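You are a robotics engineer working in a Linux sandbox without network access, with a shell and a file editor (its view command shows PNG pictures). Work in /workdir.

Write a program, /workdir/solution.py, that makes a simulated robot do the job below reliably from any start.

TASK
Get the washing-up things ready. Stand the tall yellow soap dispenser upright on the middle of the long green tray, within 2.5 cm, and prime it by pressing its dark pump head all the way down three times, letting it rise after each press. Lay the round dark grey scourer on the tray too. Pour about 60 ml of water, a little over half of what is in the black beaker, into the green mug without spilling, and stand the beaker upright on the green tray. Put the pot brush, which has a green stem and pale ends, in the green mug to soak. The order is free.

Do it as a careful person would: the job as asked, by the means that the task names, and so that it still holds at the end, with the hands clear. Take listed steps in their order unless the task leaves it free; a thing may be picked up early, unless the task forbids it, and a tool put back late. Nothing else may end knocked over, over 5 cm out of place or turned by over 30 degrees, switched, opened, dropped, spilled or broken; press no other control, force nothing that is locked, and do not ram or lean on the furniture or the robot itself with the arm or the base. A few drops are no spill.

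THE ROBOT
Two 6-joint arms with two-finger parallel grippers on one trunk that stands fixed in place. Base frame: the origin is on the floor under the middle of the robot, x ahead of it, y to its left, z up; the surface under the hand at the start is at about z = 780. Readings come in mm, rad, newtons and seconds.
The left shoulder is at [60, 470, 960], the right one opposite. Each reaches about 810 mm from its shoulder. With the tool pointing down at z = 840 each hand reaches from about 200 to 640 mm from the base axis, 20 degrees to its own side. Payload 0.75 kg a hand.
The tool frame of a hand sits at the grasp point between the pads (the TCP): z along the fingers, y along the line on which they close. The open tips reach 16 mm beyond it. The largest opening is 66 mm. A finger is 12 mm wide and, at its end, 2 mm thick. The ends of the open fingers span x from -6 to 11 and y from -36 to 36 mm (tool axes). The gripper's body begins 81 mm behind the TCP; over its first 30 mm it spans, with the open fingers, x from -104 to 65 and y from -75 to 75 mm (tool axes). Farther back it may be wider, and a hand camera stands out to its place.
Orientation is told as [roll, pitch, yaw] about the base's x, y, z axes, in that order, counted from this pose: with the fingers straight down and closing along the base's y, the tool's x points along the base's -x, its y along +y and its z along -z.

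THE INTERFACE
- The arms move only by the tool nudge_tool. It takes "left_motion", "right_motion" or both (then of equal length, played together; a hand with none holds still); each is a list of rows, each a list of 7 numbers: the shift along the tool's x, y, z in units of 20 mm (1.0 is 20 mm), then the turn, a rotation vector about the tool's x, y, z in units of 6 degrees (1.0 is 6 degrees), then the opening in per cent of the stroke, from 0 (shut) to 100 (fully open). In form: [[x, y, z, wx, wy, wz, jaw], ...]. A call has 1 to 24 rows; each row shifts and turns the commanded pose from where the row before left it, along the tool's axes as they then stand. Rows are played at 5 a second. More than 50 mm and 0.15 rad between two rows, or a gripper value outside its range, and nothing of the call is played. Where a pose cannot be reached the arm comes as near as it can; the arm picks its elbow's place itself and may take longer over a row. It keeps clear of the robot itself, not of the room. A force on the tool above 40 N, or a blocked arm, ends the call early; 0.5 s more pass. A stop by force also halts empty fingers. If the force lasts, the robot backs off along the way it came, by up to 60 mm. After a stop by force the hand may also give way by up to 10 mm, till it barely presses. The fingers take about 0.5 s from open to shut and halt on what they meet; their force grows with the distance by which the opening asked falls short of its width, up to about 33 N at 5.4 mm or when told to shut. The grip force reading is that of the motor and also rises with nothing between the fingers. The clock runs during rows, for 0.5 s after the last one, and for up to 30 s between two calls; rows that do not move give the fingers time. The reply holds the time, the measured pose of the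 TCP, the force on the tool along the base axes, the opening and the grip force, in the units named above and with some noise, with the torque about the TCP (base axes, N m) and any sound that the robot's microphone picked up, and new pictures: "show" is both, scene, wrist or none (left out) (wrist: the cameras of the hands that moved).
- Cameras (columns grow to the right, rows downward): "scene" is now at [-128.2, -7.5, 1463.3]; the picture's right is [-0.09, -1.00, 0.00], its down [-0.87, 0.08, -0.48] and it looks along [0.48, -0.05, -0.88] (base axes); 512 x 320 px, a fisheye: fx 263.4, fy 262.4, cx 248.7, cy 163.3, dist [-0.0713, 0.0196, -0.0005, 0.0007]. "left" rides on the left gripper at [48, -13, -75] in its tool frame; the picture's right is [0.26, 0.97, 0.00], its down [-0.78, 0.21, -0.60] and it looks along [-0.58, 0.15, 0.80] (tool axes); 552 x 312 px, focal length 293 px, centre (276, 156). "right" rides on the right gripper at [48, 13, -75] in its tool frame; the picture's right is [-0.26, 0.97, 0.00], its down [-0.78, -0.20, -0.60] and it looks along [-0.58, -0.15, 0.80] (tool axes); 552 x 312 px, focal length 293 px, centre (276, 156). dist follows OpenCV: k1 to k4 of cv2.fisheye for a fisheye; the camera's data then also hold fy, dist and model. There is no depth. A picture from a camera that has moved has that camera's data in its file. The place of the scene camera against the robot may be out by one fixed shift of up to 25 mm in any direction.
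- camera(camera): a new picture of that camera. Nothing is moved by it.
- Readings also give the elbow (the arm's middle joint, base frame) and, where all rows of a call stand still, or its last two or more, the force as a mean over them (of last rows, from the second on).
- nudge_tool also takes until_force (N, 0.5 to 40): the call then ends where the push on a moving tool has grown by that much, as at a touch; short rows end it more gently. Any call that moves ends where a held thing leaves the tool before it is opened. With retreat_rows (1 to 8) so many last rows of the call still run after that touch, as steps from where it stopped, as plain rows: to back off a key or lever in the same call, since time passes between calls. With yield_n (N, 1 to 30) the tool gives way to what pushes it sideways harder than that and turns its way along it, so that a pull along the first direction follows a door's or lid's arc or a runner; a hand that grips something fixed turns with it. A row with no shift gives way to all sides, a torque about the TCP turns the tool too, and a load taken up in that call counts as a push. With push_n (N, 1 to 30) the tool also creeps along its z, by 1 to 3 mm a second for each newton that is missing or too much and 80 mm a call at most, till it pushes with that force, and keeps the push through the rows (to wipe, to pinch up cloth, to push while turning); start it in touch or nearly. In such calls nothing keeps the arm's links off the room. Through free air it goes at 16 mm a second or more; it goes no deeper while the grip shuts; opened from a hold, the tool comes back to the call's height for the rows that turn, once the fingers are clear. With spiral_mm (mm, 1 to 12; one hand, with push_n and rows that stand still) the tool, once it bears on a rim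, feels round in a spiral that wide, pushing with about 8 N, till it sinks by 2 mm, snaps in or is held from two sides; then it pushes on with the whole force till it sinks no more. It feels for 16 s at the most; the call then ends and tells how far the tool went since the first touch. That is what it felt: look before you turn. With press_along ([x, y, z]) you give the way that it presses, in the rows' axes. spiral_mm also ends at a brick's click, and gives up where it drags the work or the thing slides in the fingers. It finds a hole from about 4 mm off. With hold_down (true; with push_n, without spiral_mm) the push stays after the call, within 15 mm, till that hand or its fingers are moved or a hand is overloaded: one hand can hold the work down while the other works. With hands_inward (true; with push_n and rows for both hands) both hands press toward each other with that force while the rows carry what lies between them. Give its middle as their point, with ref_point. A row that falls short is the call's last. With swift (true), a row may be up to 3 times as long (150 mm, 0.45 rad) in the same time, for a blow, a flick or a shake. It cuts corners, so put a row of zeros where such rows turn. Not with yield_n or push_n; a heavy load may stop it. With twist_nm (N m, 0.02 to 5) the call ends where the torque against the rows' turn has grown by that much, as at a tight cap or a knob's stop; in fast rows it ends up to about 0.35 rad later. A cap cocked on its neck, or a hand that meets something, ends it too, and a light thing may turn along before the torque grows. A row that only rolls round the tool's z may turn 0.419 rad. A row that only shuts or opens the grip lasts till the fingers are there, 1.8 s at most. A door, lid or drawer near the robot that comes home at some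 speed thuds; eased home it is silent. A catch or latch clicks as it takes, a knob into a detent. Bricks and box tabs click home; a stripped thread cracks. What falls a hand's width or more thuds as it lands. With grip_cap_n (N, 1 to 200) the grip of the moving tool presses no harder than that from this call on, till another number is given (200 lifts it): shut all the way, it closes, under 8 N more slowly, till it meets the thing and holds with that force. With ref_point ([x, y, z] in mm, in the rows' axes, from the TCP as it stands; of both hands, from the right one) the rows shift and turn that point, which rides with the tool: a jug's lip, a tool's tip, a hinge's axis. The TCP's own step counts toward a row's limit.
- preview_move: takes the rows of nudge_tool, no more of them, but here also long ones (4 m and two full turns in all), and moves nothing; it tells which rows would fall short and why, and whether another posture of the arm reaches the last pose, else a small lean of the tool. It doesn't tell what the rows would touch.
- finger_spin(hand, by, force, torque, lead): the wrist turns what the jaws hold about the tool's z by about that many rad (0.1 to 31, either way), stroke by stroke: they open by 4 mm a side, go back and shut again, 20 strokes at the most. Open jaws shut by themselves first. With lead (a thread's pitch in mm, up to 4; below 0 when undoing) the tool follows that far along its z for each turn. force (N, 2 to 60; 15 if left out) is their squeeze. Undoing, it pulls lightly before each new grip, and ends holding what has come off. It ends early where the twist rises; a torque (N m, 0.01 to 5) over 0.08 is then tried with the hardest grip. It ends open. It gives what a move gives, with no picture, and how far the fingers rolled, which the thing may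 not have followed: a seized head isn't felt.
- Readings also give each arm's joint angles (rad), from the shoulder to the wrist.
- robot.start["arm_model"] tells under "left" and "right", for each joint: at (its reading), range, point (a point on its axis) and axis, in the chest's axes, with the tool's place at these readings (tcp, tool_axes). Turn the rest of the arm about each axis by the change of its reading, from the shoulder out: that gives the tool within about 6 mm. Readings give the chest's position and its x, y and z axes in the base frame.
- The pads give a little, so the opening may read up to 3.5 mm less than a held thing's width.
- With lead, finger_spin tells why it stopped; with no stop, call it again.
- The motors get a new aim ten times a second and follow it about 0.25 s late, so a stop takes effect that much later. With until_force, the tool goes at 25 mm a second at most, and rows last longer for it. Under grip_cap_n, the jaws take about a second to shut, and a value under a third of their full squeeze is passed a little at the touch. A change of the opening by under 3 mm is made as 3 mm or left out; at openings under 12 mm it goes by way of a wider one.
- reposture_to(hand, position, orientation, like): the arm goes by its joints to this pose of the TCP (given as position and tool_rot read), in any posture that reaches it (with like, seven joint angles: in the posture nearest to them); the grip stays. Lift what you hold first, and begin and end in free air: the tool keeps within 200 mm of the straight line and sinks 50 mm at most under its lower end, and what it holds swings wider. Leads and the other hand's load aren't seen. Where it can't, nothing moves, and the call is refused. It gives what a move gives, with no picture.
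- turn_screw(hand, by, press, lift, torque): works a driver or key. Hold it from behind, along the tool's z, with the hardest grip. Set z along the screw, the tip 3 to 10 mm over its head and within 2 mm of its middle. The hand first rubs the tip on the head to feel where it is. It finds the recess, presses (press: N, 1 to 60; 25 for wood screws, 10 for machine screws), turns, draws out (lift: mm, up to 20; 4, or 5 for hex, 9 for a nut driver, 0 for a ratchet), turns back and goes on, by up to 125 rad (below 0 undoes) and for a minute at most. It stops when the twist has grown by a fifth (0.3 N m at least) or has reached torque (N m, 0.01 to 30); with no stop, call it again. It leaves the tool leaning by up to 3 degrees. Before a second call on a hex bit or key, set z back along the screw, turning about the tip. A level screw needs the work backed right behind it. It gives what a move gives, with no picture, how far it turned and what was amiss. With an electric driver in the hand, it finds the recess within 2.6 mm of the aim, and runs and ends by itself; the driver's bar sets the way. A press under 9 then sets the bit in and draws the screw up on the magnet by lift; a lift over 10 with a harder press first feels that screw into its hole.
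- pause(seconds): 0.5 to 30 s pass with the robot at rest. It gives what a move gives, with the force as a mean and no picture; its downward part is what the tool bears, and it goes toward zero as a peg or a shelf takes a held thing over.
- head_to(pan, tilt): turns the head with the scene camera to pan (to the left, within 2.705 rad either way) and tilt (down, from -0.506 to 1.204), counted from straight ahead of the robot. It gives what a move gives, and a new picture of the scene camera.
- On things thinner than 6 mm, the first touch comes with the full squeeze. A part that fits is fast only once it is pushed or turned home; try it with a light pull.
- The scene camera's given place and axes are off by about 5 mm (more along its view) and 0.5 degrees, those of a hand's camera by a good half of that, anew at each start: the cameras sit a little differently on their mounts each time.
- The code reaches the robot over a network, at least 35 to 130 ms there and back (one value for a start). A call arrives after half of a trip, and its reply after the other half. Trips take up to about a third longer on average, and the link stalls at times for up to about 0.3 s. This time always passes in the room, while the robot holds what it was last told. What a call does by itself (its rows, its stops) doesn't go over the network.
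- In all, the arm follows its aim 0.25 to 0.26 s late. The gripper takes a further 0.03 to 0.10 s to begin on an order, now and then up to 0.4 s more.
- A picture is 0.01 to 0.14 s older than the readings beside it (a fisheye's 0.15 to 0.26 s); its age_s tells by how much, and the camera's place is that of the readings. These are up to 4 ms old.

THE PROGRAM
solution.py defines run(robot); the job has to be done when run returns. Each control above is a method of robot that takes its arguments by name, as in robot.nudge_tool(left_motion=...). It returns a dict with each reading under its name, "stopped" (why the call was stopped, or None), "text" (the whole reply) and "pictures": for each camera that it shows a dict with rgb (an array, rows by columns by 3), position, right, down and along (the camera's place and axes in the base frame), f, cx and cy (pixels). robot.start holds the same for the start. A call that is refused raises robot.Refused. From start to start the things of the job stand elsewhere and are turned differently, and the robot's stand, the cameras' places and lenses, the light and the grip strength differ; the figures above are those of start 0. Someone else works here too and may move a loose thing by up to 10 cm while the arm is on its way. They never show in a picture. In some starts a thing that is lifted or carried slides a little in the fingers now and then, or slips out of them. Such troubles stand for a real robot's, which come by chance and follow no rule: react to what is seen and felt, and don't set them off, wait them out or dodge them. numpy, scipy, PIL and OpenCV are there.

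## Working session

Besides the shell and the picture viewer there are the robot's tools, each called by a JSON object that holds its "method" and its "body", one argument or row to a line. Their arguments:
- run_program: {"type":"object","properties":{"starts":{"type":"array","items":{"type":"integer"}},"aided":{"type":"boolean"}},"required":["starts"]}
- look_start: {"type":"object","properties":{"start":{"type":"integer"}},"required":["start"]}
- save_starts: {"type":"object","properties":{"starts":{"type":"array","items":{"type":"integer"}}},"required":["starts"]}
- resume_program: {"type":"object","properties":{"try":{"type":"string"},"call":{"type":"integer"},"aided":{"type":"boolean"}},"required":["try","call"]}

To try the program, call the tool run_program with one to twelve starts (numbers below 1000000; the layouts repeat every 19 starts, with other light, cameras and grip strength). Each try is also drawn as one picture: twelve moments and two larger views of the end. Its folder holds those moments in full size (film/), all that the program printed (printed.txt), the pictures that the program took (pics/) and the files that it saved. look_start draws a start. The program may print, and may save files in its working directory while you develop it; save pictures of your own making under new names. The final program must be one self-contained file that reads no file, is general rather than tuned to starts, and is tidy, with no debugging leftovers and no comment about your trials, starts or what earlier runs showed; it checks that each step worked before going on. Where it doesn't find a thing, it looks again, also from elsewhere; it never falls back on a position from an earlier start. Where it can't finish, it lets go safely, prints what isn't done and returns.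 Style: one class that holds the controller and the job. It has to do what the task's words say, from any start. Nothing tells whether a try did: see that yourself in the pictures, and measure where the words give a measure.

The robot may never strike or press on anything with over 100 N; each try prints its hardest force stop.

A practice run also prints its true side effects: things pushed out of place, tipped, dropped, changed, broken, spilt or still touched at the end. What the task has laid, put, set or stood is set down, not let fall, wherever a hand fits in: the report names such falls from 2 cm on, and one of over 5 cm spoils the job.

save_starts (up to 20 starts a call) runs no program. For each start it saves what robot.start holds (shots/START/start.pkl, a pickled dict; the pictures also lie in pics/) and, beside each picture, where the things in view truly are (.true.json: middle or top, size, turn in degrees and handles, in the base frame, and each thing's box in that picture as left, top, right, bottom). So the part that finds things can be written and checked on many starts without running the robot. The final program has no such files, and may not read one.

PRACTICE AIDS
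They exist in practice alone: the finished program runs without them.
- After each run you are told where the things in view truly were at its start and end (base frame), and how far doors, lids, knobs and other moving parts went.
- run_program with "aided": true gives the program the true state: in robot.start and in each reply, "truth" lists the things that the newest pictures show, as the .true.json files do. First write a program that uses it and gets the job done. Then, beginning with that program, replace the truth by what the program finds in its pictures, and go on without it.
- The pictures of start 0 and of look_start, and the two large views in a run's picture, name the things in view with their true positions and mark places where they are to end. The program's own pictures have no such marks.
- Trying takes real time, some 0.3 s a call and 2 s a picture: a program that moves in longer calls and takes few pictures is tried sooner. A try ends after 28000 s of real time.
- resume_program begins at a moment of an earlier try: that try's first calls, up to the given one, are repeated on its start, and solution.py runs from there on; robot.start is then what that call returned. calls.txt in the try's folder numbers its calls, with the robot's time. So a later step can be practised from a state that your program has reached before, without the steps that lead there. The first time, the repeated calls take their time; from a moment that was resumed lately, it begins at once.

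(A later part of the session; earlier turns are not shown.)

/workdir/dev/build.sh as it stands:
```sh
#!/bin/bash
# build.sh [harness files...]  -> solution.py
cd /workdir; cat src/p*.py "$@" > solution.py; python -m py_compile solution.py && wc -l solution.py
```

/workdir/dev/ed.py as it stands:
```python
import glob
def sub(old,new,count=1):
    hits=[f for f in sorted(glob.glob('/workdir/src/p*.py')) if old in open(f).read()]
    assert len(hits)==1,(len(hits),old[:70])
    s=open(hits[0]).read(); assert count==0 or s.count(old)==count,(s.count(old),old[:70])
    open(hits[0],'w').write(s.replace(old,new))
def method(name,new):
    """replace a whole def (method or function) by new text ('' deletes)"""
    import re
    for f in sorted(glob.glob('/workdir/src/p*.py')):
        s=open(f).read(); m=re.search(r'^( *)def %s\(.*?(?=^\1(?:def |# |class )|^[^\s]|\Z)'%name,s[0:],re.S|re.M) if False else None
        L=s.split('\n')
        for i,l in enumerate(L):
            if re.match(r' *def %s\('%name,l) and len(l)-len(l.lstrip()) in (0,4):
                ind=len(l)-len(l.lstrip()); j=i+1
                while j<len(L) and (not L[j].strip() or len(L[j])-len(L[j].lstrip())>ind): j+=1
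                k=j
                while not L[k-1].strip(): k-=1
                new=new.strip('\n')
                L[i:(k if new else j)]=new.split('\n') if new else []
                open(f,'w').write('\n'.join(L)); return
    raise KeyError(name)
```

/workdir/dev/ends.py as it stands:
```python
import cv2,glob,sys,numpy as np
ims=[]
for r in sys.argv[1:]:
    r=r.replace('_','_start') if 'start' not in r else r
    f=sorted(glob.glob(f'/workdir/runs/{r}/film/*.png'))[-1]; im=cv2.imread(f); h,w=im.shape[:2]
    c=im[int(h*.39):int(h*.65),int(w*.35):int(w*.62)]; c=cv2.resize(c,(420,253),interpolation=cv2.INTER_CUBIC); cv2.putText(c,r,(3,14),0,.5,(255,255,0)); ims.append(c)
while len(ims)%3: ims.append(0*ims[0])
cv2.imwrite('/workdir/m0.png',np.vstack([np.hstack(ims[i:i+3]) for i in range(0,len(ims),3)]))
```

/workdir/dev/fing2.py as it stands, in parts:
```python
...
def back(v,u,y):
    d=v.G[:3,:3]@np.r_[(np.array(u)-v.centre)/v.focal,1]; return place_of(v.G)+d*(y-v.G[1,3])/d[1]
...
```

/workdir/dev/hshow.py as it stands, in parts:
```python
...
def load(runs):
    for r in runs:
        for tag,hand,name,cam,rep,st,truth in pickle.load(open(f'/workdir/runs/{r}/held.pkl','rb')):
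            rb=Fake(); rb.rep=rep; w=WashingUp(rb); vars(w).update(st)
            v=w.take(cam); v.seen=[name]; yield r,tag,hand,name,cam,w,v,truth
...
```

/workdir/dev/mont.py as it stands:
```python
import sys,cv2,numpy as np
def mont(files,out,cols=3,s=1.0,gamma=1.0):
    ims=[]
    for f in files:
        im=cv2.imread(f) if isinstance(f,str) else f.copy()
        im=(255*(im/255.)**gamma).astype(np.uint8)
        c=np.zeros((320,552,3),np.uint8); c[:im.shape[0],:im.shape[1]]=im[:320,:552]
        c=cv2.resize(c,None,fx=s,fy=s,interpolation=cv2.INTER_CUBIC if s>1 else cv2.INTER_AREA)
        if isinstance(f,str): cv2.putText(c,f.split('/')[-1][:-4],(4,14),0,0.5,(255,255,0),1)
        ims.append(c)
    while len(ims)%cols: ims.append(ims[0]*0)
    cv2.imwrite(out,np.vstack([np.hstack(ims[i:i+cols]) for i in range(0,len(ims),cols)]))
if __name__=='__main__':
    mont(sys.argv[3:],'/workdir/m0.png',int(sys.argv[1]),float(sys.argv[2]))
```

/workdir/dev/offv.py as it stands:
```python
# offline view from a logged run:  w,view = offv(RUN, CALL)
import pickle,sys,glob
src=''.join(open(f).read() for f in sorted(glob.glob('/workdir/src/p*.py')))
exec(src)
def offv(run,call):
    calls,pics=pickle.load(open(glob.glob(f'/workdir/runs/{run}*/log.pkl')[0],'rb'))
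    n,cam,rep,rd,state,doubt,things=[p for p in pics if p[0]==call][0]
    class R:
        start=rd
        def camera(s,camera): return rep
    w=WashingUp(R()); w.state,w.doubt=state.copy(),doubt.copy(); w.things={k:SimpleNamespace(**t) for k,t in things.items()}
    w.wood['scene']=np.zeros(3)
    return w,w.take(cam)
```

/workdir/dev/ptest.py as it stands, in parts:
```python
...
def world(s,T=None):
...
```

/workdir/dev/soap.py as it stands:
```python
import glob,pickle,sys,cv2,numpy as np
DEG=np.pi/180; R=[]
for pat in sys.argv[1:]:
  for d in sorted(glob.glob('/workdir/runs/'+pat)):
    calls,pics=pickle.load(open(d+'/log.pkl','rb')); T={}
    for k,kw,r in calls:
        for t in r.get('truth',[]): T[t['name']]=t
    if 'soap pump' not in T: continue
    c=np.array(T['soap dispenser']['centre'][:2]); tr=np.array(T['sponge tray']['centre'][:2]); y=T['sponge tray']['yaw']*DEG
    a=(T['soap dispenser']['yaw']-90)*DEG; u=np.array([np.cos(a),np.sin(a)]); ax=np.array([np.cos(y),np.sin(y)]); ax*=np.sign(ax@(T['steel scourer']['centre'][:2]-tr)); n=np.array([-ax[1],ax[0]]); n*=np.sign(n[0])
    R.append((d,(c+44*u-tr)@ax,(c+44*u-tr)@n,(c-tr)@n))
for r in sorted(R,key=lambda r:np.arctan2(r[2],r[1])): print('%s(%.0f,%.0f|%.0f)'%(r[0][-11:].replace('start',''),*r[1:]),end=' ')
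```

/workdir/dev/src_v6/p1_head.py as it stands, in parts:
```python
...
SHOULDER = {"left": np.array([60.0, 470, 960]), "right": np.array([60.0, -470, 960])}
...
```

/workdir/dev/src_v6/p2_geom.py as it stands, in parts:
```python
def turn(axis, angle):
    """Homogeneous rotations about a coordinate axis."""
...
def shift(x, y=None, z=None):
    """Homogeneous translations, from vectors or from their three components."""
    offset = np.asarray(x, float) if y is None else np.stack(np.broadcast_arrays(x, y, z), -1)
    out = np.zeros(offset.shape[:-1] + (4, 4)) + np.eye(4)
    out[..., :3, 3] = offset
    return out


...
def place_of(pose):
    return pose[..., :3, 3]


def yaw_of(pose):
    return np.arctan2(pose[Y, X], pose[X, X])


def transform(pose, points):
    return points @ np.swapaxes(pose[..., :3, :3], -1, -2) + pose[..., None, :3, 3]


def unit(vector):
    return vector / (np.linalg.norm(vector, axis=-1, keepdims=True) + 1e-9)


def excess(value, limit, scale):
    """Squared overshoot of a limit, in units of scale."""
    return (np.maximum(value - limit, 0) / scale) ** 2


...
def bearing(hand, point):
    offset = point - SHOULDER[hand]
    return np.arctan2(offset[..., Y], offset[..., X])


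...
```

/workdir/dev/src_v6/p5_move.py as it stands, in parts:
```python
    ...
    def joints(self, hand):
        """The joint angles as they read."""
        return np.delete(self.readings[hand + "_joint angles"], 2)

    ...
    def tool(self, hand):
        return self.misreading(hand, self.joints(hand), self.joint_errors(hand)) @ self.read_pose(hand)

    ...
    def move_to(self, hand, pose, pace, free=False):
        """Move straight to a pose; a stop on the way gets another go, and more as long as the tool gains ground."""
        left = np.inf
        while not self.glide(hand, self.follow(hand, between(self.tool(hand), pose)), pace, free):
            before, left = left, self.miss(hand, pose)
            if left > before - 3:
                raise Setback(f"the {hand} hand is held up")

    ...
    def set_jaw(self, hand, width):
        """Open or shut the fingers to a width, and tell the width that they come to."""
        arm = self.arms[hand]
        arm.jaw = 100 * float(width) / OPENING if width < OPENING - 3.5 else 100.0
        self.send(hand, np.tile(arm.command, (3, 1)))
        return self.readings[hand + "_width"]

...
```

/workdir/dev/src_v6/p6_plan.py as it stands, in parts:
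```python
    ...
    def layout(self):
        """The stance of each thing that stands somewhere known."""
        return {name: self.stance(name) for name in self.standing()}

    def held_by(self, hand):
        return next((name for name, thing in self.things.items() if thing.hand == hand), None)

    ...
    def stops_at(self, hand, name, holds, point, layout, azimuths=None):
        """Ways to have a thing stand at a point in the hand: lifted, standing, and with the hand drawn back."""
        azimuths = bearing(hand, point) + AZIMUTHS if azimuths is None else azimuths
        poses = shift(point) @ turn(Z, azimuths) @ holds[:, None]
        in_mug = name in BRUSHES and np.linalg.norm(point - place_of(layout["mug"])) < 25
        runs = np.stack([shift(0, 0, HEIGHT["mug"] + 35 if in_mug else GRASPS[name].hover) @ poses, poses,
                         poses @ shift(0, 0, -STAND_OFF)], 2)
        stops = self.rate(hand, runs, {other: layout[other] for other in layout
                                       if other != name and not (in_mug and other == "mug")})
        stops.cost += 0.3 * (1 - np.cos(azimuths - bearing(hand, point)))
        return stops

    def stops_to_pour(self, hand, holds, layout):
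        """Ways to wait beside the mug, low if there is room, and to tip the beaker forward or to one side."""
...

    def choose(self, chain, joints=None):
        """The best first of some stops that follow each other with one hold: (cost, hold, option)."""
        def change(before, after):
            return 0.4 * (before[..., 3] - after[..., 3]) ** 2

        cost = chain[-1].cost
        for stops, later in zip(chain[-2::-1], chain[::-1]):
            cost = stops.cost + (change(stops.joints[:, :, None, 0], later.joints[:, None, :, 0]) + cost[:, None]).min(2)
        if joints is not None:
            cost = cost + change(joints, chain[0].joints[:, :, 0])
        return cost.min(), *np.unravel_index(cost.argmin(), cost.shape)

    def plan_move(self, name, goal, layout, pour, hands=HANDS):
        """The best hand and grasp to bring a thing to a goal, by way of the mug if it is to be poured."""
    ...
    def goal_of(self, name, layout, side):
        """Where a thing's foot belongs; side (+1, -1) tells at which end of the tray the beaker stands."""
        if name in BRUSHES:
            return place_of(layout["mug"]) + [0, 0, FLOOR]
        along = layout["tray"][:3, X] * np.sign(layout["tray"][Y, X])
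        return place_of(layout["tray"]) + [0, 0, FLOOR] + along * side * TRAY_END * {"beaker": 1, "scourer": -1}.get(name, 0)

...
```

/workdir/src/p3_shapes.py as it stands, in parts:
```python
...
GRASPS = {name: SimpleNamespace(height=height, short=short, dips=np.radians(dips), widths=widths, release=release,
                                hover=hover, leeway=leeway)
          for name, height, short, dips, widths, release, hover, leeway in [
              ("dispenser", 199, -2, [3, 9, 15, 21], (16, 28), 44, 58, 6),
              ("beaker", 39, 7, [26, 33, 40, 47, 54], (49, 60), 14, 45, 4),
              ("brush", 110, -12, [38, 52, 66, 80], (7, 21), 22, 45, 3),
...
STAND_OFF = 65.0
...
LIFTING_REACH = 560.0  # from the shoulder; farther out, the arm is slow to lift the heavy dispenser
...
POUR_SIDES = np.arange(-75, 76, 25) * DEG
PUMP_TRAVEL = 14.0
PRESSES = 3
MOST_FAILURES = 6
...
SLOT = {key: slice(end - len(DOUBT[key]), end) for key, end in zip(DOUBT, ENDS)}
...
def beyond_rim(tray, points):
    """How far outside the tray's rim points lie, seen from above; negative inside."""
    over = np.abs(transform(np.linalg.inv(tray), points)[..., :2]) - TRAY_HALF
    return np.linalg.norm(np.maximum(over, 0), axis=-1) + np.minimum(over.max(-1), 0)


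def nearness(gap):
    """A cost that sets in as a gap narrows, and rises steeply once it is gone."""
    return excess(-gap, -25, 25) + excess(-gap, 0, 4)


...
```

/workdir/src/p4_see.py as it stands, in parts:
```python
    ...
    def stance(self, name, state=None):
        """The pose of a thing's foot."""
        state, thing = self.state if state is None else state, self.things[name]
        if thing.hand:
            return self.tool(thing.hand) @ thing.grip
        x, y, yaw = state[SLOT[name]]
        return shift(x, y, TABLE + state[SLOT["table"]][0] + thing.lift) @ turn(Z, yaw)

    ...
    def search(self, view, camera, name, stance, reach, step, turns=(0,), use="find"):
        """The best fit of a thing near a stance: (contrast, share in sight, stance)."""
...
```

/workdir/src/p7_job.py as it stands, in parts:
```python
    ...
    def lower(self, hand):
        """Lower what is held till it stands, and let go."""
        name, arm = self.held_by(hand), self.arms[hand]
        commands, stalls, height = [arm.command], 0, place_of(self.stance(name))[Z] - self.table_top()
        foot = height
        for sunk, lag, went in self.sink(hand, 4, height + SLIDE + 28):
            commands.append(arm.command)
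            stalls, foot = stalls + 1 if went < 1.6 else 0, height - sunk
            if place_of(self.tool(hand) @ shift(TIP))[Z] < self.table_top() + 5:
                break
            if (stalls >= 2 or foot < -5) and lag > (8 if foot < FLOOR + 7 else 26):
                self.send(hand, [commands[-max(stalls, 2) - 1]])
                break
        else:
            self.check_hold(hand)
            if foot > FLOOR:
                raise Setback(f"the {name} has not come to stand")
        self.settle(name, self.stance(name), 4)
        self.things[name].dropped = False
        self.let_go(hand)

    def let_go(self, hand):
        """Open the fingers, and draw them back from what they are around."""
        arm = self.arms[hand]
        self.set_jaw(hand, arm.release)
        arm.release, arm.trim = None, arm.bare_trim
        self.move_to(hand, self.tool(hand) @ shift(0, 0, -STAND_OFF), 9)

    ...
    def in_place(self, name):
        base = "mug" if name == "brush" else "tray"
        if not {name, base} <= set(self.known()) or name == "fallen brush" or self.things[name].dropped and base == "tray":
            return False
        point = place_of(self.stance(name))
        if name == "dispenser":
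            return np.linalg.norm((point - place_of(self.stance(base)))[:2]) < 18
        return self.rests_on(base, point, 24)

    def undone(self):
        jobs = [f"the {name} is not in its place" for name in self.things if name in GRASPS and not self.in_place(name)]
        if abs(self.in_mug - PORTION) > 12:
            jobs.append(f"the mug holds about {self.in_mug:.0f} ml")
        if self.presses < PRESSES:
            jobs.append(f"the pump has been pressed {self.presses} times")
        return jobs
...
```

View /workdir/m0.png

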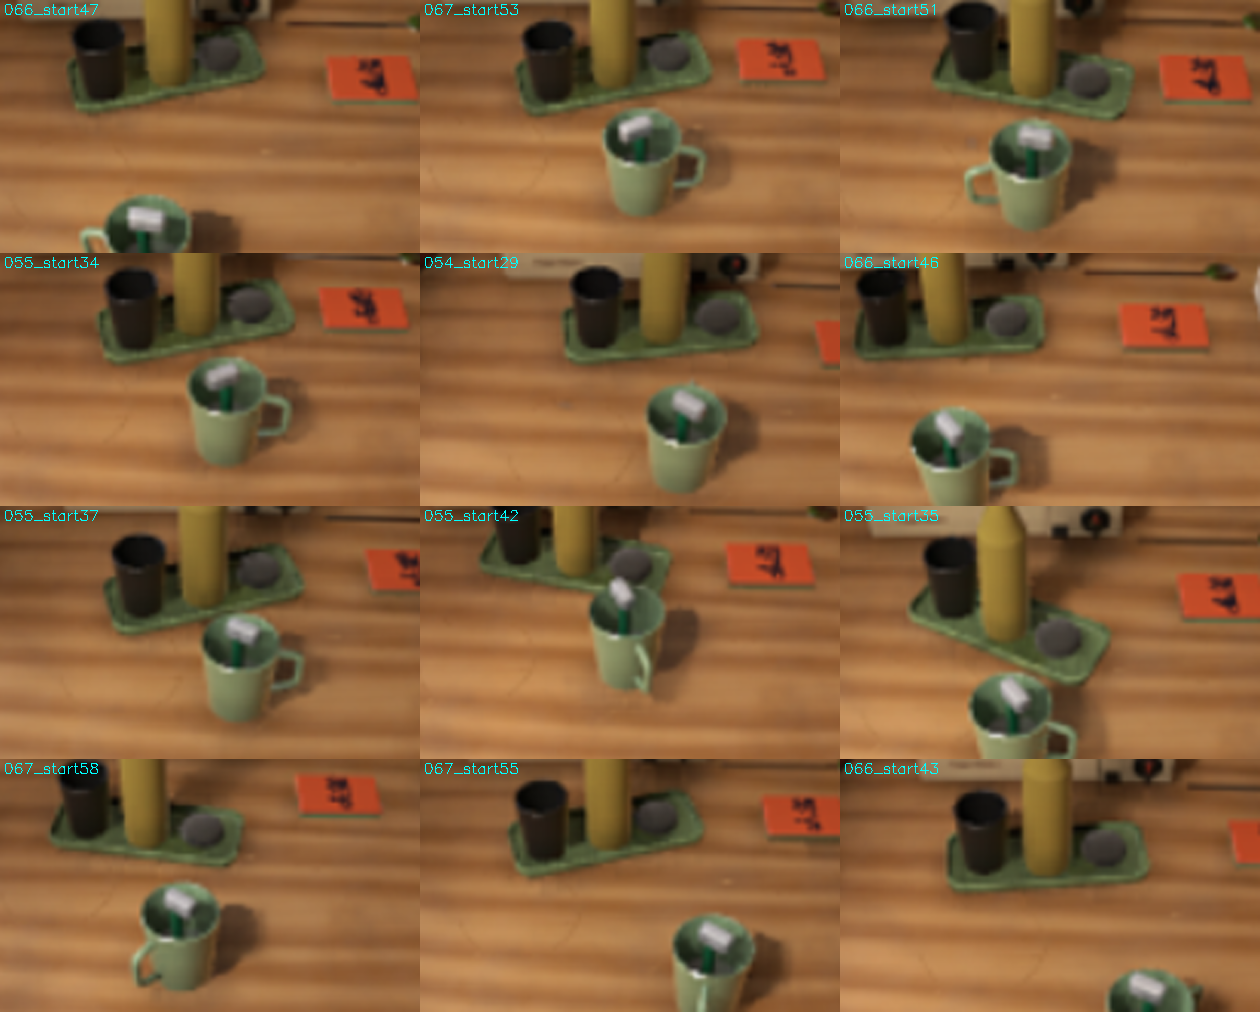

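```bash
cd /workdir; awk '$1>=26 && $1<=56' runs/067_start61/log.txt | cut -c1-210; ls runs/067_start61/ov | head -24 | tr '\n' ' '; python - <<'EOF'
import glob,pickle,re,numpy as np
exec(''.join(open(f).read() for f in sorted(glob.glob('/workdir/src/p[123]_*.py'))))
E=[];F=[]
for d in sorted(glob.glob('/workdir/runs/06[67]*')):
    calls,pics=pickle.load(open(d+'/log.pkl','rb')); log=open(d+'/log.txt').read()
    for pat,out in ((r'(\d+) PICK_UP dispenser',E),(r'(\d+) PRESS',F)):
        n=int(re.search(pat,log).group(1)); p=[p for p in pics if p[0]<=n][-1]
        t=[t for k,kw,r in calls[:n] for t in r.get('truth',[]) if t['name']=='soap dispenser'][-1]
        out.append(round((p[4][SLOT['dispenser']][2]/DEG-t['yaw']+90+180)%360-180))
print(); print(E); print(F)
EOF
```

```text
 26  glide l 3 at [ 541.  325. 1009.] miss [-0.9 -0.5 -8.4] q [   3.   13.  124.  129.   56. -155.] w 22.0
 27 look scene tra 0.97/0.8 mug 0.76/0.9 bea 0.69/1.0 bru 0.90/1.0 sco 0.94/1.0  | dis[0.7 2.5]
 28   grip dispenser ['scene'] centre err [ 1.4  2.6 -1.9] -> [ 1.4  2.6 -1.9] true tilt 1 est 1
 28 PUT_DOWN left
 29   TRUE dispenser in hand [ -5.7   3.8 -26. ] tilt 5.1 w 4.9 z -5.5
 29 SETBACK in put_down the dispenser has slid in the fingers
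 29 SETBACK in bring the dispenser has slid in the fingers
 30   TRUE dispenser in hand [ 0.4 -0.7 25. ] tilt 5.1 w None z -5.5
 30 look scene tra 0.96/0.7 mug 0.75/0.9 bea 0.70/1.0 bru 0.90/1.0 sco 0.91/1.0  | dis[3.8 1.7]
 31   grip dispenser ['scene'] centre err [ 5.8 -1.   1.6] -> [ 5.8 -1.   1.6] true tilt 7 est 2
 31 PUT_DOWN left
 33  glide l 2 at [ 636.   49. 1064.] miss [-1.3 -1.1 -5.2] q [  25.   49.   47.   89.   50. -102.] w 4.9
 33 CONFIRM left
 34 look scene tra 0.87/0.7 mug 0.77/0.9 bea 0.68/1.0 bru 0.91/1.0 sco 0.93/1.0  | dis[ 3.  -2.7]
 35  glide r 1 at [516. -77. 965.] miss [-0.4 -1.3 -0.4] q [ 40.  41.  47.   8.  74. -19.] w 66.1
 36 look right tra 0.86/0.8 mug!0.36/0.2  | dis[ 3.6 -2.4]
 37  glide r 1 at [ 289. -470. 1181.] miss [-0.9 -0.3  0.9] q [  1. -21.  87.   1. 112.  -0.] w 66.1
 38 look scene tra 0.90/0.7 mug 0.76/0.9 bea 0.65/1.0 bru 0.86/1.0 sco 0.94/1.0  | dis[ 4.6 -1.9]
 39   grip dispenser ['scene', 'right'] CHANGED foot [-2.9  9.1 -3.1] [-2.7 -1.5 -0. ] centre err [ 4.7 -2.6  1.3] -> [ 3.5  1.  -2.1] true tilt 5 est 3
 40  glide l 2 at [ 636.   53. 1040.] miss [ 0.2  0.  -3.2] q [  24.   51.   51.   98.   51. -112.] w 4.9
 40 LOWER left
 50  sink [7.2, 3.6, 4.0, 4.6, 4.3, 2.2, 0.1, 0.1, 0.1] drift [  0.7   1.8 -27. ] z 1.7 F [0.6, -0.1, 0.8]
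 50 LET_GO left
 51  jaw l 66.0 65.7
 52   TRUE dispenser loose [-17.  36.   0.] tilt 10.0 w None z -11.5
 52   TRUE tray loose [-8.  6.  0.] tilt 0.0 w None z 0.0
 52  glide l 6 at [ 616.  117. 1010.] miss [-0.6 -0.6 -1.2] q [  19.   43.   72.  106.   60. -127.] w 65.7
 53   TRUE dispenser loose [-139.  111.   -6.] tilt 0.0 w None z -17.5
 53   TRUE tray loose [-76.  35.   0.] tilt 0.0 w None z 0.0
 54  glide l 1 at [ 290.  470. 1177.] miss [-0.2 -0.2 -3.1] q [  0. -20.  87.  -2. 115.  -7.] w 65.7
 54 TAKE_STOCK
 55 look scene tra 0.85/0.6 dis!-0.02/1.0 mug 0.74/0.8 bea 0.67/1.0 bru 0.85/1.0 sco 0.94/1.0  | tra[ -0.5 -15.5] dis[ 172.  -144.9] MOVED ['tray [-84.2  25.3   0. ]']
 55 SEEK dispenser
 56  glide l 1 at [ 480.  129. 1080.] miss [-2.8 -0.1 -0.4] q [40. 27. 50. -3. 87. -3.] w 65.7
004_scene.jpg 008_left.jpg 011_right.jpg 013_scene.jpg 015_left.jpg 017_left.jpg 020_scene.jpg 021_left.jpg 023_left.jpg 027_scene.jpg 028_left_held.jpg 030_scene.jpg 031_left_held.jpg 034_scene.jpg 036_right.jpg 038_scene.jpg 039_left_held.jpg 055_scene.jpg 057_left.jpg 060_right.jpg 063_left.jpg 065_left.jpg 068_scene.jpg 069_left.jpg 
[4, -2, 1, 7, -3, 5, 2, -170, -3, 8, 11, 0, -16, 7, -4, -7, 0, 1, 3, 4, -2, -9]
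[-5, -1, -2, 4, -152, 5, 1, -11, 1, 5, 5, -1, -8, 1, -4, 0, 2, -3, -2, -5, 1, -4]
```

```bash
cd /workdir && ls runs/067_start61/film; python - <<'EOF'
import pickle
calls,pics=pickle.load(open('/workdir/runs/067_start61/log.pkl','rb'))
for i in (25,28,39,49,50,51,52,53):
    r=calls[i][2]; print(i+1,calls[i][0],r.get('t'),r.get('left_position'),r.get('left_tool_rot'),r.get('left_force'),[(t['name'][-5:],t['centre'],t['yaw'],t.get('tilt')) for t in r.get('truth',[]) if t['name'].startswith('soap')])
EOF
python dev/mont.py 2 1.1 runs/067_start61/ov/{023_left,028_left_held,031_left_held,039_left_held}.jpg
```

```text
00_0s.png
01_35s.png
02_81s.png
03_123s.png
04_171s.png
05_221s.png
06_289s.png
07_328s.png
08_380s.png
09_444s.png
10_495s.png
11_543s.pngTraceback (most recent call last):
  File "<stdin>", line 4, in <module>
KeyError: 'yaw'
```

View /workdir/m0.png

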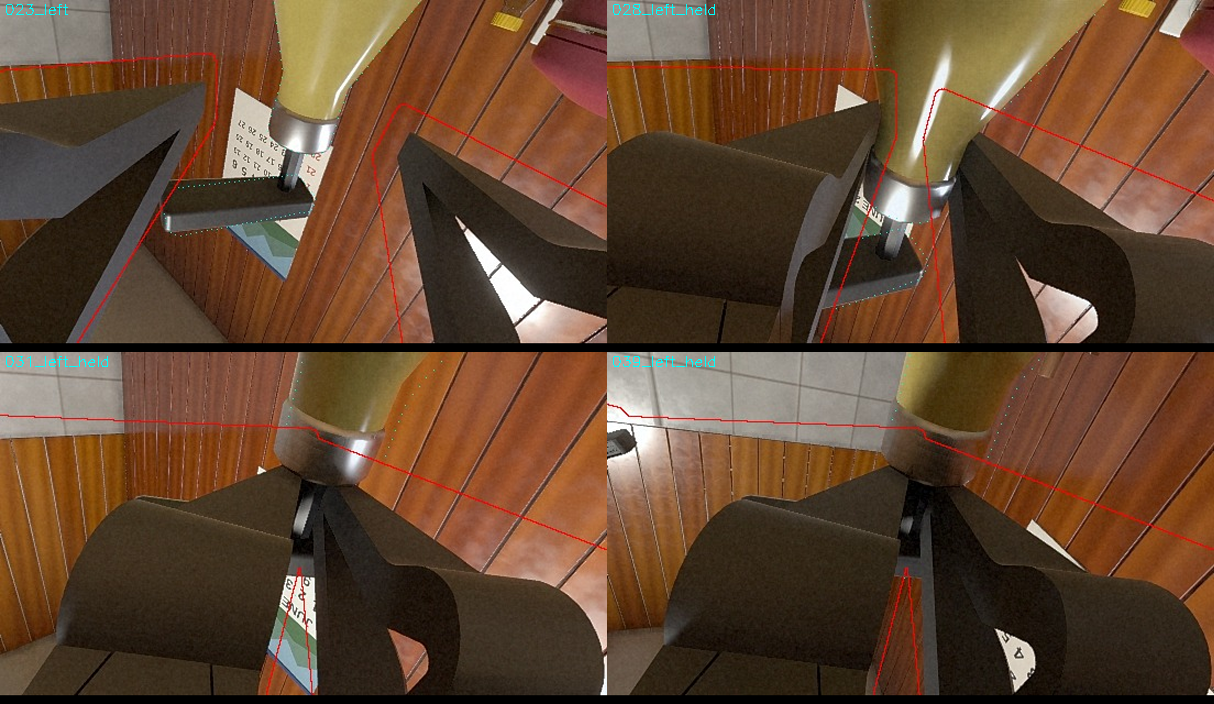

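```bash
cd /workdir && cat dev/ptest.py; python - <<'EOF'
import glob,pickle,re,numpy as np
np.set_printoptions(precision=1,suppress=True,linewidth=200)
exec(''.join(open(f).read() for f in sorted(glob.glob('/workdir/src/p[123]_*.py'))))
O=[]
for d in sorted(glob.glob('/workdir/runs/06[67]*')+glob.glob('/workdir/runs/055*')):
    if '61' in d[-3:]: continue
    calls,pics=pickle.load(open(d+'/log.pkl','rb')); L=open(d+'/log.txt').read().split('\n')
    i=max(k for k,l in enumerate(L) if 'PICK_UP dispenser' in l); j=next(k for k in range(i,len(L)) if 'LET_GO' in L[k]); n=int(L[j].split()[0]); h=L[j].split()[-1]
    def at(n,name): return [np.array(t['centre'][:2]) for k,kw,r in calls[:n] for t in r.get('truth',[]) if t['name']==name][-1]
    r=calls[n][2]; ro,pi,ya=r[h+'_tool_rot']; z=(turn(Z,ya)@turn(Y,pi)@turn(X,ro)@turn(Y,np.pi))[:2,2]; z=unit(z); R=np.array([z,[-z[1],z[0]]])
    lo=int([l for l in L[i:j] if 'LOWER' in l][-1].split()[0])
    O.append([*(R@(at(m,'soap dispenser')-at(m,'sponge tray'))) ] if 0 else np.concatenate([R@(at(m,'soap dispenser')-at(m,'sponge tray')) for m in (lo,n,n+6,10000)]+[at(10000,'soap dispenser')-at(10000,'sponge tray')]))
O=np.array(O); print(O.mean(0)); print(O.std(0))
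EOF
```

```text
from cfit import *
from multiprocessing import Pool
def world(s,T=None):
    st=pickle.load(open(f'/workdir/shots/{s}/start.pkl','rb'))
    if T is None:
        T={}
        for c in('scene','left','right'): T.update(truth_of(json.load(open(f'/workdir/shots/{s}/pics/000_{c}.true.json'))['things']))
    r=Fake(st); r.reply=st; w=WashingUp(r); seed(w,T); w.hunt=lambda *a:(0,0,None); w.vote_on_turn=lambda *a:0
    for c in('scene','left','right'): w.look(c)
    w.state[:]=0; seed(w,T); w.readings=dict(st)
    for h in HANDS: w.readings[h+'_joint angles']=np.insert(w.rest_joints(h),2,0)
    w.must_pour=lambda: True
    return w
def one(s):
    w=world(s); t=time.time(); todo=frozenset(['dispenser','beaker','brush','scourer']); L=w.layout()
    K={sd:{} for sd in(1,-1)}; C={sd:w.plan_order(todo,L,sd,K[sd])[0] for sd in(1,-1)}; sd=min(C,key=C.get); o=f'{s} {C[1]:.0f}/{C[-1]:.0f} {time.time()-t:.0f}s'
    while todo:
        p=K[sd][todo][1]; g=p.grasp; o+=f' | {p.name[:3]} {p.hand[0]} {p.cost:.1f} d{np.arcsin(-g[2,2])/DEG:.0f} a{(np.arctan2(g[1,2],g[0,2])-bearing(p.hand,g[:3,3]))/DEG:.0f}'
        if p.cost>max(RELAY_COST):
            c,f,spot=w.plan_relay(p.name,w.goal_of(p.name,L,sd),L,p.pour); o+=f' RELAY {c:.1f} {f.hand[0]} {f.cost:.1f} {spot[:2]}'
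        L={**L,p.name:shift(w.goal_of(p.name,L,sd))}; todo=todo-{p.name}
    p=w.plan_press(L); return o+f' | press {p.hand[0]} {p.cost:.1f} d{np.arcsin(-p.touch[2,2])/DEG:.0f}'
if __name__=='__main__':
    print([round(brim_tilt(v)/DEG,1) for v in (112,81,52)])
    for o in Pool(2).map(one,range(19)): print(o)
[-1.2 -3.6 -1.  -3.9 -0.7 -3.7 -0.7 -3.7 -3.6 -1.8]
[1.6 2.8 2.2 3.6 2.6 3.5 2.5 3.5 3.2 2.5]
```

```bash
cd /workdir && export OMP_NUM_THREADS=1 OPENBLAS_NUM_THREADS=1; sed -n 12,30p dev/vtest.py; grep -n "def seed" -A8 dev/*.py | head -14; cat > /tmp/e.py <<'EOF'
exec(open('/workdir/dev/ed.py').read())
sub('''PUMP_TRAVEL = 14.0
''','''OUTLET = np.array([[44.0, 0, 239]])  # where the soap leaves the dispenser's nozzle
PUMP_TRAVEL = 14.0
''')
sub('''def nearness(gap):''','''def dripping(tray, stances):
    """The cost of standing the dispenser on the tray so that its soap may miss the tray."""
    return excess(beyond_rim(tray, transform(stances, OUTLET))[..., 0], -20, 5) * (beyond_rim(tray, place_of(stances)) < 0)


def nearness(gap):''')
sub('''        stops.cost += 0.3 * (1 - np.cos(azimuths - bearing(hand, point)))
''','''        stops.cost += 0.3 * (1 - np.cos(azimuths - bearing(hand, point)))
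        if name == self.held_by(hand) == "dispenser":
            stops.cost += dripping(layout["tray"], poses @ self.things[name].grip)
''')
sub('''    def choose(self, chain, joints=None):
        """The best first of some stops that follow each other with one hold: (cost, hold, option)."""''','''    def choose(self, chain, joints=None, pairing=0):
        """The best first of some stops that follow each other with one hold: (cost, hold, option)."""''')
sub('''            cost = stops.cost + (change(stops.joints[:, :, None, 0], later.joints[:, None, :, 0]) + cost[:, None]).min(2)
''','''            onward = change(stops.joints[:, :, None, 0], later.joints[:, None, :, 0]) + pairing + cost[:, None]
            cost = stops.cost + onward.min(2)
''')
sub('''            if name == "dispenser":
                chain[0].cost += excess(np.linalg.norm((place_of(stance) - SHOULDER[hand])[:2]), LIFTING_REACH, 35)
            if pour and np.isfinite(self.choose(chain)[0]):
                chain.insert(1, self.stops_to_pour(hand, holds, layout))
            cost, hold, option = self.choose(chain)
            grasp, release = chain[0].poses[hold, option, 1], chain[-1].poses[hold, chain[-1].cost[hold].argmin(), 1]
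            plans.append(SimpleNamespace(cost=cost, name=name, hand=hand, pour=pour, righting=righting, grasp=grasp,
                                         ready=chain[0].joints[hold, option, 2], origin=place_of(stance),
                                         end=release @ np.linalg.inv(grasp) @ stance))
''','''            ends, pairing = chain[1].poses[0, None, :, 1] @ np.linalg.inv(chain[0].poses[0, :, None, 1]) @ stance, 0
            if name == "dispenser":
                chain[0].cost += excess(np.linalg.norm((place_of(stance) - SHOULDER[hand])[:2]), LIFTING_REACH, 35)
                pairing = dripping(layout["tray"], ends)
            if pour and np.isfinite(self.choose(chain)[0]):
                chain.insert(1, self.stops_to_pour(hand, holds, layout))
            cost, hold, option = self.choose(chain, pairing=pairing)
            plans.append(SimpleNamespace(cost=cost, name=name, hand=hand, pour=pour, righting=righting,
                                         grasp=chain[0].poses[hold, option, 1], ready=chain[0].joints[hold, option, 2],
                                         origin=place_of(stance), end=ends[option, chain[-1].cost[hold].argmin()]))
''')
sub('''        self.things[name].dropped = False
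        self.let_go(hand)
''','''        self.things[name].dropped = False
        above_neck = place_of(self.tool(hand) - self.stance(name))[Z] - GRASPS[name].height
        self.let_go(hand, above_neck if name == "dispenser" and above_neck > 8 else 0)
''')
method('let_go','''    def let_go(self, hand, duck=0):
        """Open the fingers, lower them by duck if a nozzle might catch on them, and draw them back."""
        arm = self.arms[hand]
        self.set_jaw(hand, arm.release)
        arm.release, arm.trim = None, arm.bare_trim
        if duck:
            self.move_to(hand, shift(0, 0, -duck) @ self.tool(hand), 6)
        self.move_to(hand, self.tool(hand) @ shift(0, 0, -STAND_OFF), 9)
''')
EOF
cd dev; python ptest.py > /tmp/p_old.txt 2>&1; cd ..; python /tmp/e.py; cat > dev/ptest2.py <<'EOF'
from ptest import *
def two(s):
    w=world(s); L=w.layout(); g=w.goal_of('dispenser',L,1); out=f'{s:2d} nozzle {((yaw_of(L["dispenser"])-yaw_of(L["tray"]))/DEG+90)%180-90:4.0f} |'
    for a in range(0,180,30):
        L2={**L,'dispenser':shift(place_of(L['dispenser']))@turn(Z,yaw_of(L['tray'])+a*DEG)} if a else L
        p=w.plan_move('dispenser',g,L2,False); d=p.grasp; out+=f' {p.hand[0]}{p.cost:5.1f} a{(np.arctan2(d[1,2],d[0,2])-bearing(p.hand,d[:3,3]))/DEG:3.0f}'
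    return out
if __name__=='__main__':
    for o in Pool(2).map(two,range(19)): print(o)
EOF
cd dev; python ptest2.py 2>&1 | tail -20; grep -o "dis [^|]*" /tmp/p_old.txt | tr '\n' ';'
```

```text
            if n=='mug': c-=15*np.array([np.cos(y),np.sin(y)])
            if n=='dispenser': y-=np.pi/2
            out[n]=np.r_[c,y]
    return out
class Fake:
    def __init__(s,first): s.start=first
    def camera(s,camera): return s.reply
def overlay(w,view,state=None,scale=1):
    state=w.state if state is None else state
    im=np.uint8(255*(view.rgb[...,::-1]/255)**.75).copy(); im=cv2.resize(im,None,fx=scale,fy=scale,interpolation=cv2.INTER_CUBIC); cam=w.camera_pose(view,state)
    e=cv2.resize(np.uint8(view.owner==6),None,fx=scale,fy=scale,interpolation=0); im[(e-cv2.erode(e,None))>0]=(0,0,255)
    for n in w.things:
        if not w.things[n].found: continue
        for use in('fit','turn'):
            for col,P,N,m in w.outline(view,cam,n,w.stance(n,state),use,90):
                u,d=project(view,cam,P)
                for p,v in zip(u,w.in_sight(view,n,u,d)):
                    if v: im[int((p[1]+.5)*scale),int((p[0]+.5)*scale)]=(255,255,0) if n in view.seen else (255,0,255)
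    return im
dev/cfit.py:3:def seed(w,T):
dev/cfit.py-4-    for n,v in T.items():
dev/cfit.py-5-        w.things[n].found=True; w.things[n].votes=np.zeros(36); w.state[SLOT[n]]=v; w.forget(n,[.7,.7,.02])
dev/cfit.py-6-    w.forget('table',[.5])
dev/cfit.py-7-def gather(w,v,out,tag):
dev/cfit.py-8-    cam=w.camera_pose(v,w.state); sh=v.shades-w.wood[v.camera]; allm=np.zeros(v.owner.shape,np.uint8)
dev/cfit.py-9-    rs=np.random.default_rng(0)
dev/cfit.py-10-    for k,n in enumerate(PARTS):
dev/cfit.py-11-        if n not in v.seen: continue
 0 nozzle   60 | l  0.1 a 24 l  0.1 a-24 l  0.1 a 24 l  0.2 a 72 l  0.2 a-60 l  0.1 a-24
 1 nozzle   -3 | l  0.0 a 24 l  0.0 a 24 l  0.0 a 24 l  0.2 a 60 l  0.2 a-60 l  0.0 a-24
 2 nozzle   84 | l  0.2 a 72 l  0.0 a 24 l  0.1 a 48 l  0.2 a 72 l  0.1 a-48 l  0.0 a-24
 3 nozzle   30 | l  0.0 a 24 l  0.0 a 24 l  0.0 a 24 l  0.2 a 60 l  0.2 a-60 l  0.0 a-24
 4 nozzle  -49 | l  0.2 a-60 l  0.0 a-24 l  0.0 a 24 l  0.2 a 60 l  0.2 a-72 l  0.0 a-24
 5 nozzle    1 | l  0.0 a-24 l  0.0 a 24 l  0.1 a 48 l  0.2 a 72 l  0.1 a-48 l  0.0 a-24
 6 nozzle  -46 | l  0.1 a-48 l  0.1 a 36 l  0.1 a 36 l  0.2 a 72 l  0.2 a-60 l  0.1 a-36
 7 nozzle   -1 | r 10.2 a-12 r 10.2 a-12 r 10.2 a-12 r 10.3 a-24 r 10.8 a 12 r 10.3 a 24
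 8 nozzle  -51 | l  0.2 a-60 l  0.1 a-24 l  0.1 a 36 l  0.2 a 60 l  0.2 a-60 l  0.1 a-36
 9 nozzle    8 | l  0.1 a 24 l  0.1 a 24 l  0.1 a 24 l  0.2 a 72 l  0.2 a-60 l  0.1 a-24
10 nozzle   76 | l  1.2 a 60 l  1.1 a 36 l  1.1 a 48 l  1.4 a 72 l  1.1 a-48 l  1.1 a-36
11 nozzle  -85 | l  2.6 a 60 l  2.6 a 36 l  2.6 a 36 l  2.6 a 60 l  2.6 a-48 l  2.6 a-36
12 nozzle  -58 | l  0.2 a-60 l  0.1 a-24 l  0.1 a 24 l  0.2 a 72 l  0.2 a-60 l  0.1 a-24
13 nozzle   57 | l  0.0 a 24 l  0.0 a 24 l  0.0 a 24 l  0.2 a 60 l  0.2 a-60 l  0.0 a-24
14 nozzle  -39 | l  0.1 a-36 l  0.1 a 36 l  0.1 a 48 l  0.2 a 72 l  0.2 a-48 l  0.1 a-36
15 nozzle   64 | l  0.0 a 24 l  0.0 a-24 l  0.0 a 24 l  0.2 a 60 l  0.2 a-72 l  0.1 a-24
16 nozzle  -32 | l  0.1 a-24 l  0.1 a 24 l  0.1 a 24 l  0.2 a 60 l  0.2 a-72 l  0.1 a-24
17 nozzle   20 | l  0.0 a 24 l  0.0 a 24 l  0.0 a 24 l  0.2 a 60 l  0.2 a-72 l  0.1 a-24
18 nozzle  -54 | l  0.2 a-60 l  0.0 a 24 l  0.0 a 24 l  0.2 a 72 l  0.2 a-60 l  0.0 a-24
dis l 0.1 d3 a-24 ;dis l 0.0 d3 a24 ;dis l 0.0 d3 a-24 ;dis l 0.0 d3 a24 ;dis l 0.0 d3 a-24 ;dis l 0.0 d3 a-24 ;dis l 0.1 d3 a36 ;dis r 10.2 d3 a-12 RELAY 5.0 l 0.0 [350.   0.] ;dis l 0.1 d3 a-24 ;dis l 0.1 d3 a24 ;dis l 1.1 d3 a-36 ;dis l 2.6 d3 a36 ;dis l 0.1 d3 a-24 ;dis l 0.0 d3 a24 ;dis l 0.1 d3 a36 ;dis l 0.0 d3 a-24 ;dis l 0.1 d3 a24 ;dis l 0.0 d3 a24 ;dis l 0.0 d3 a24 ;
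```

```bash
cd /workdir; dev/build.sh dev/hlog.py
```

```text
1772 solution.py
```

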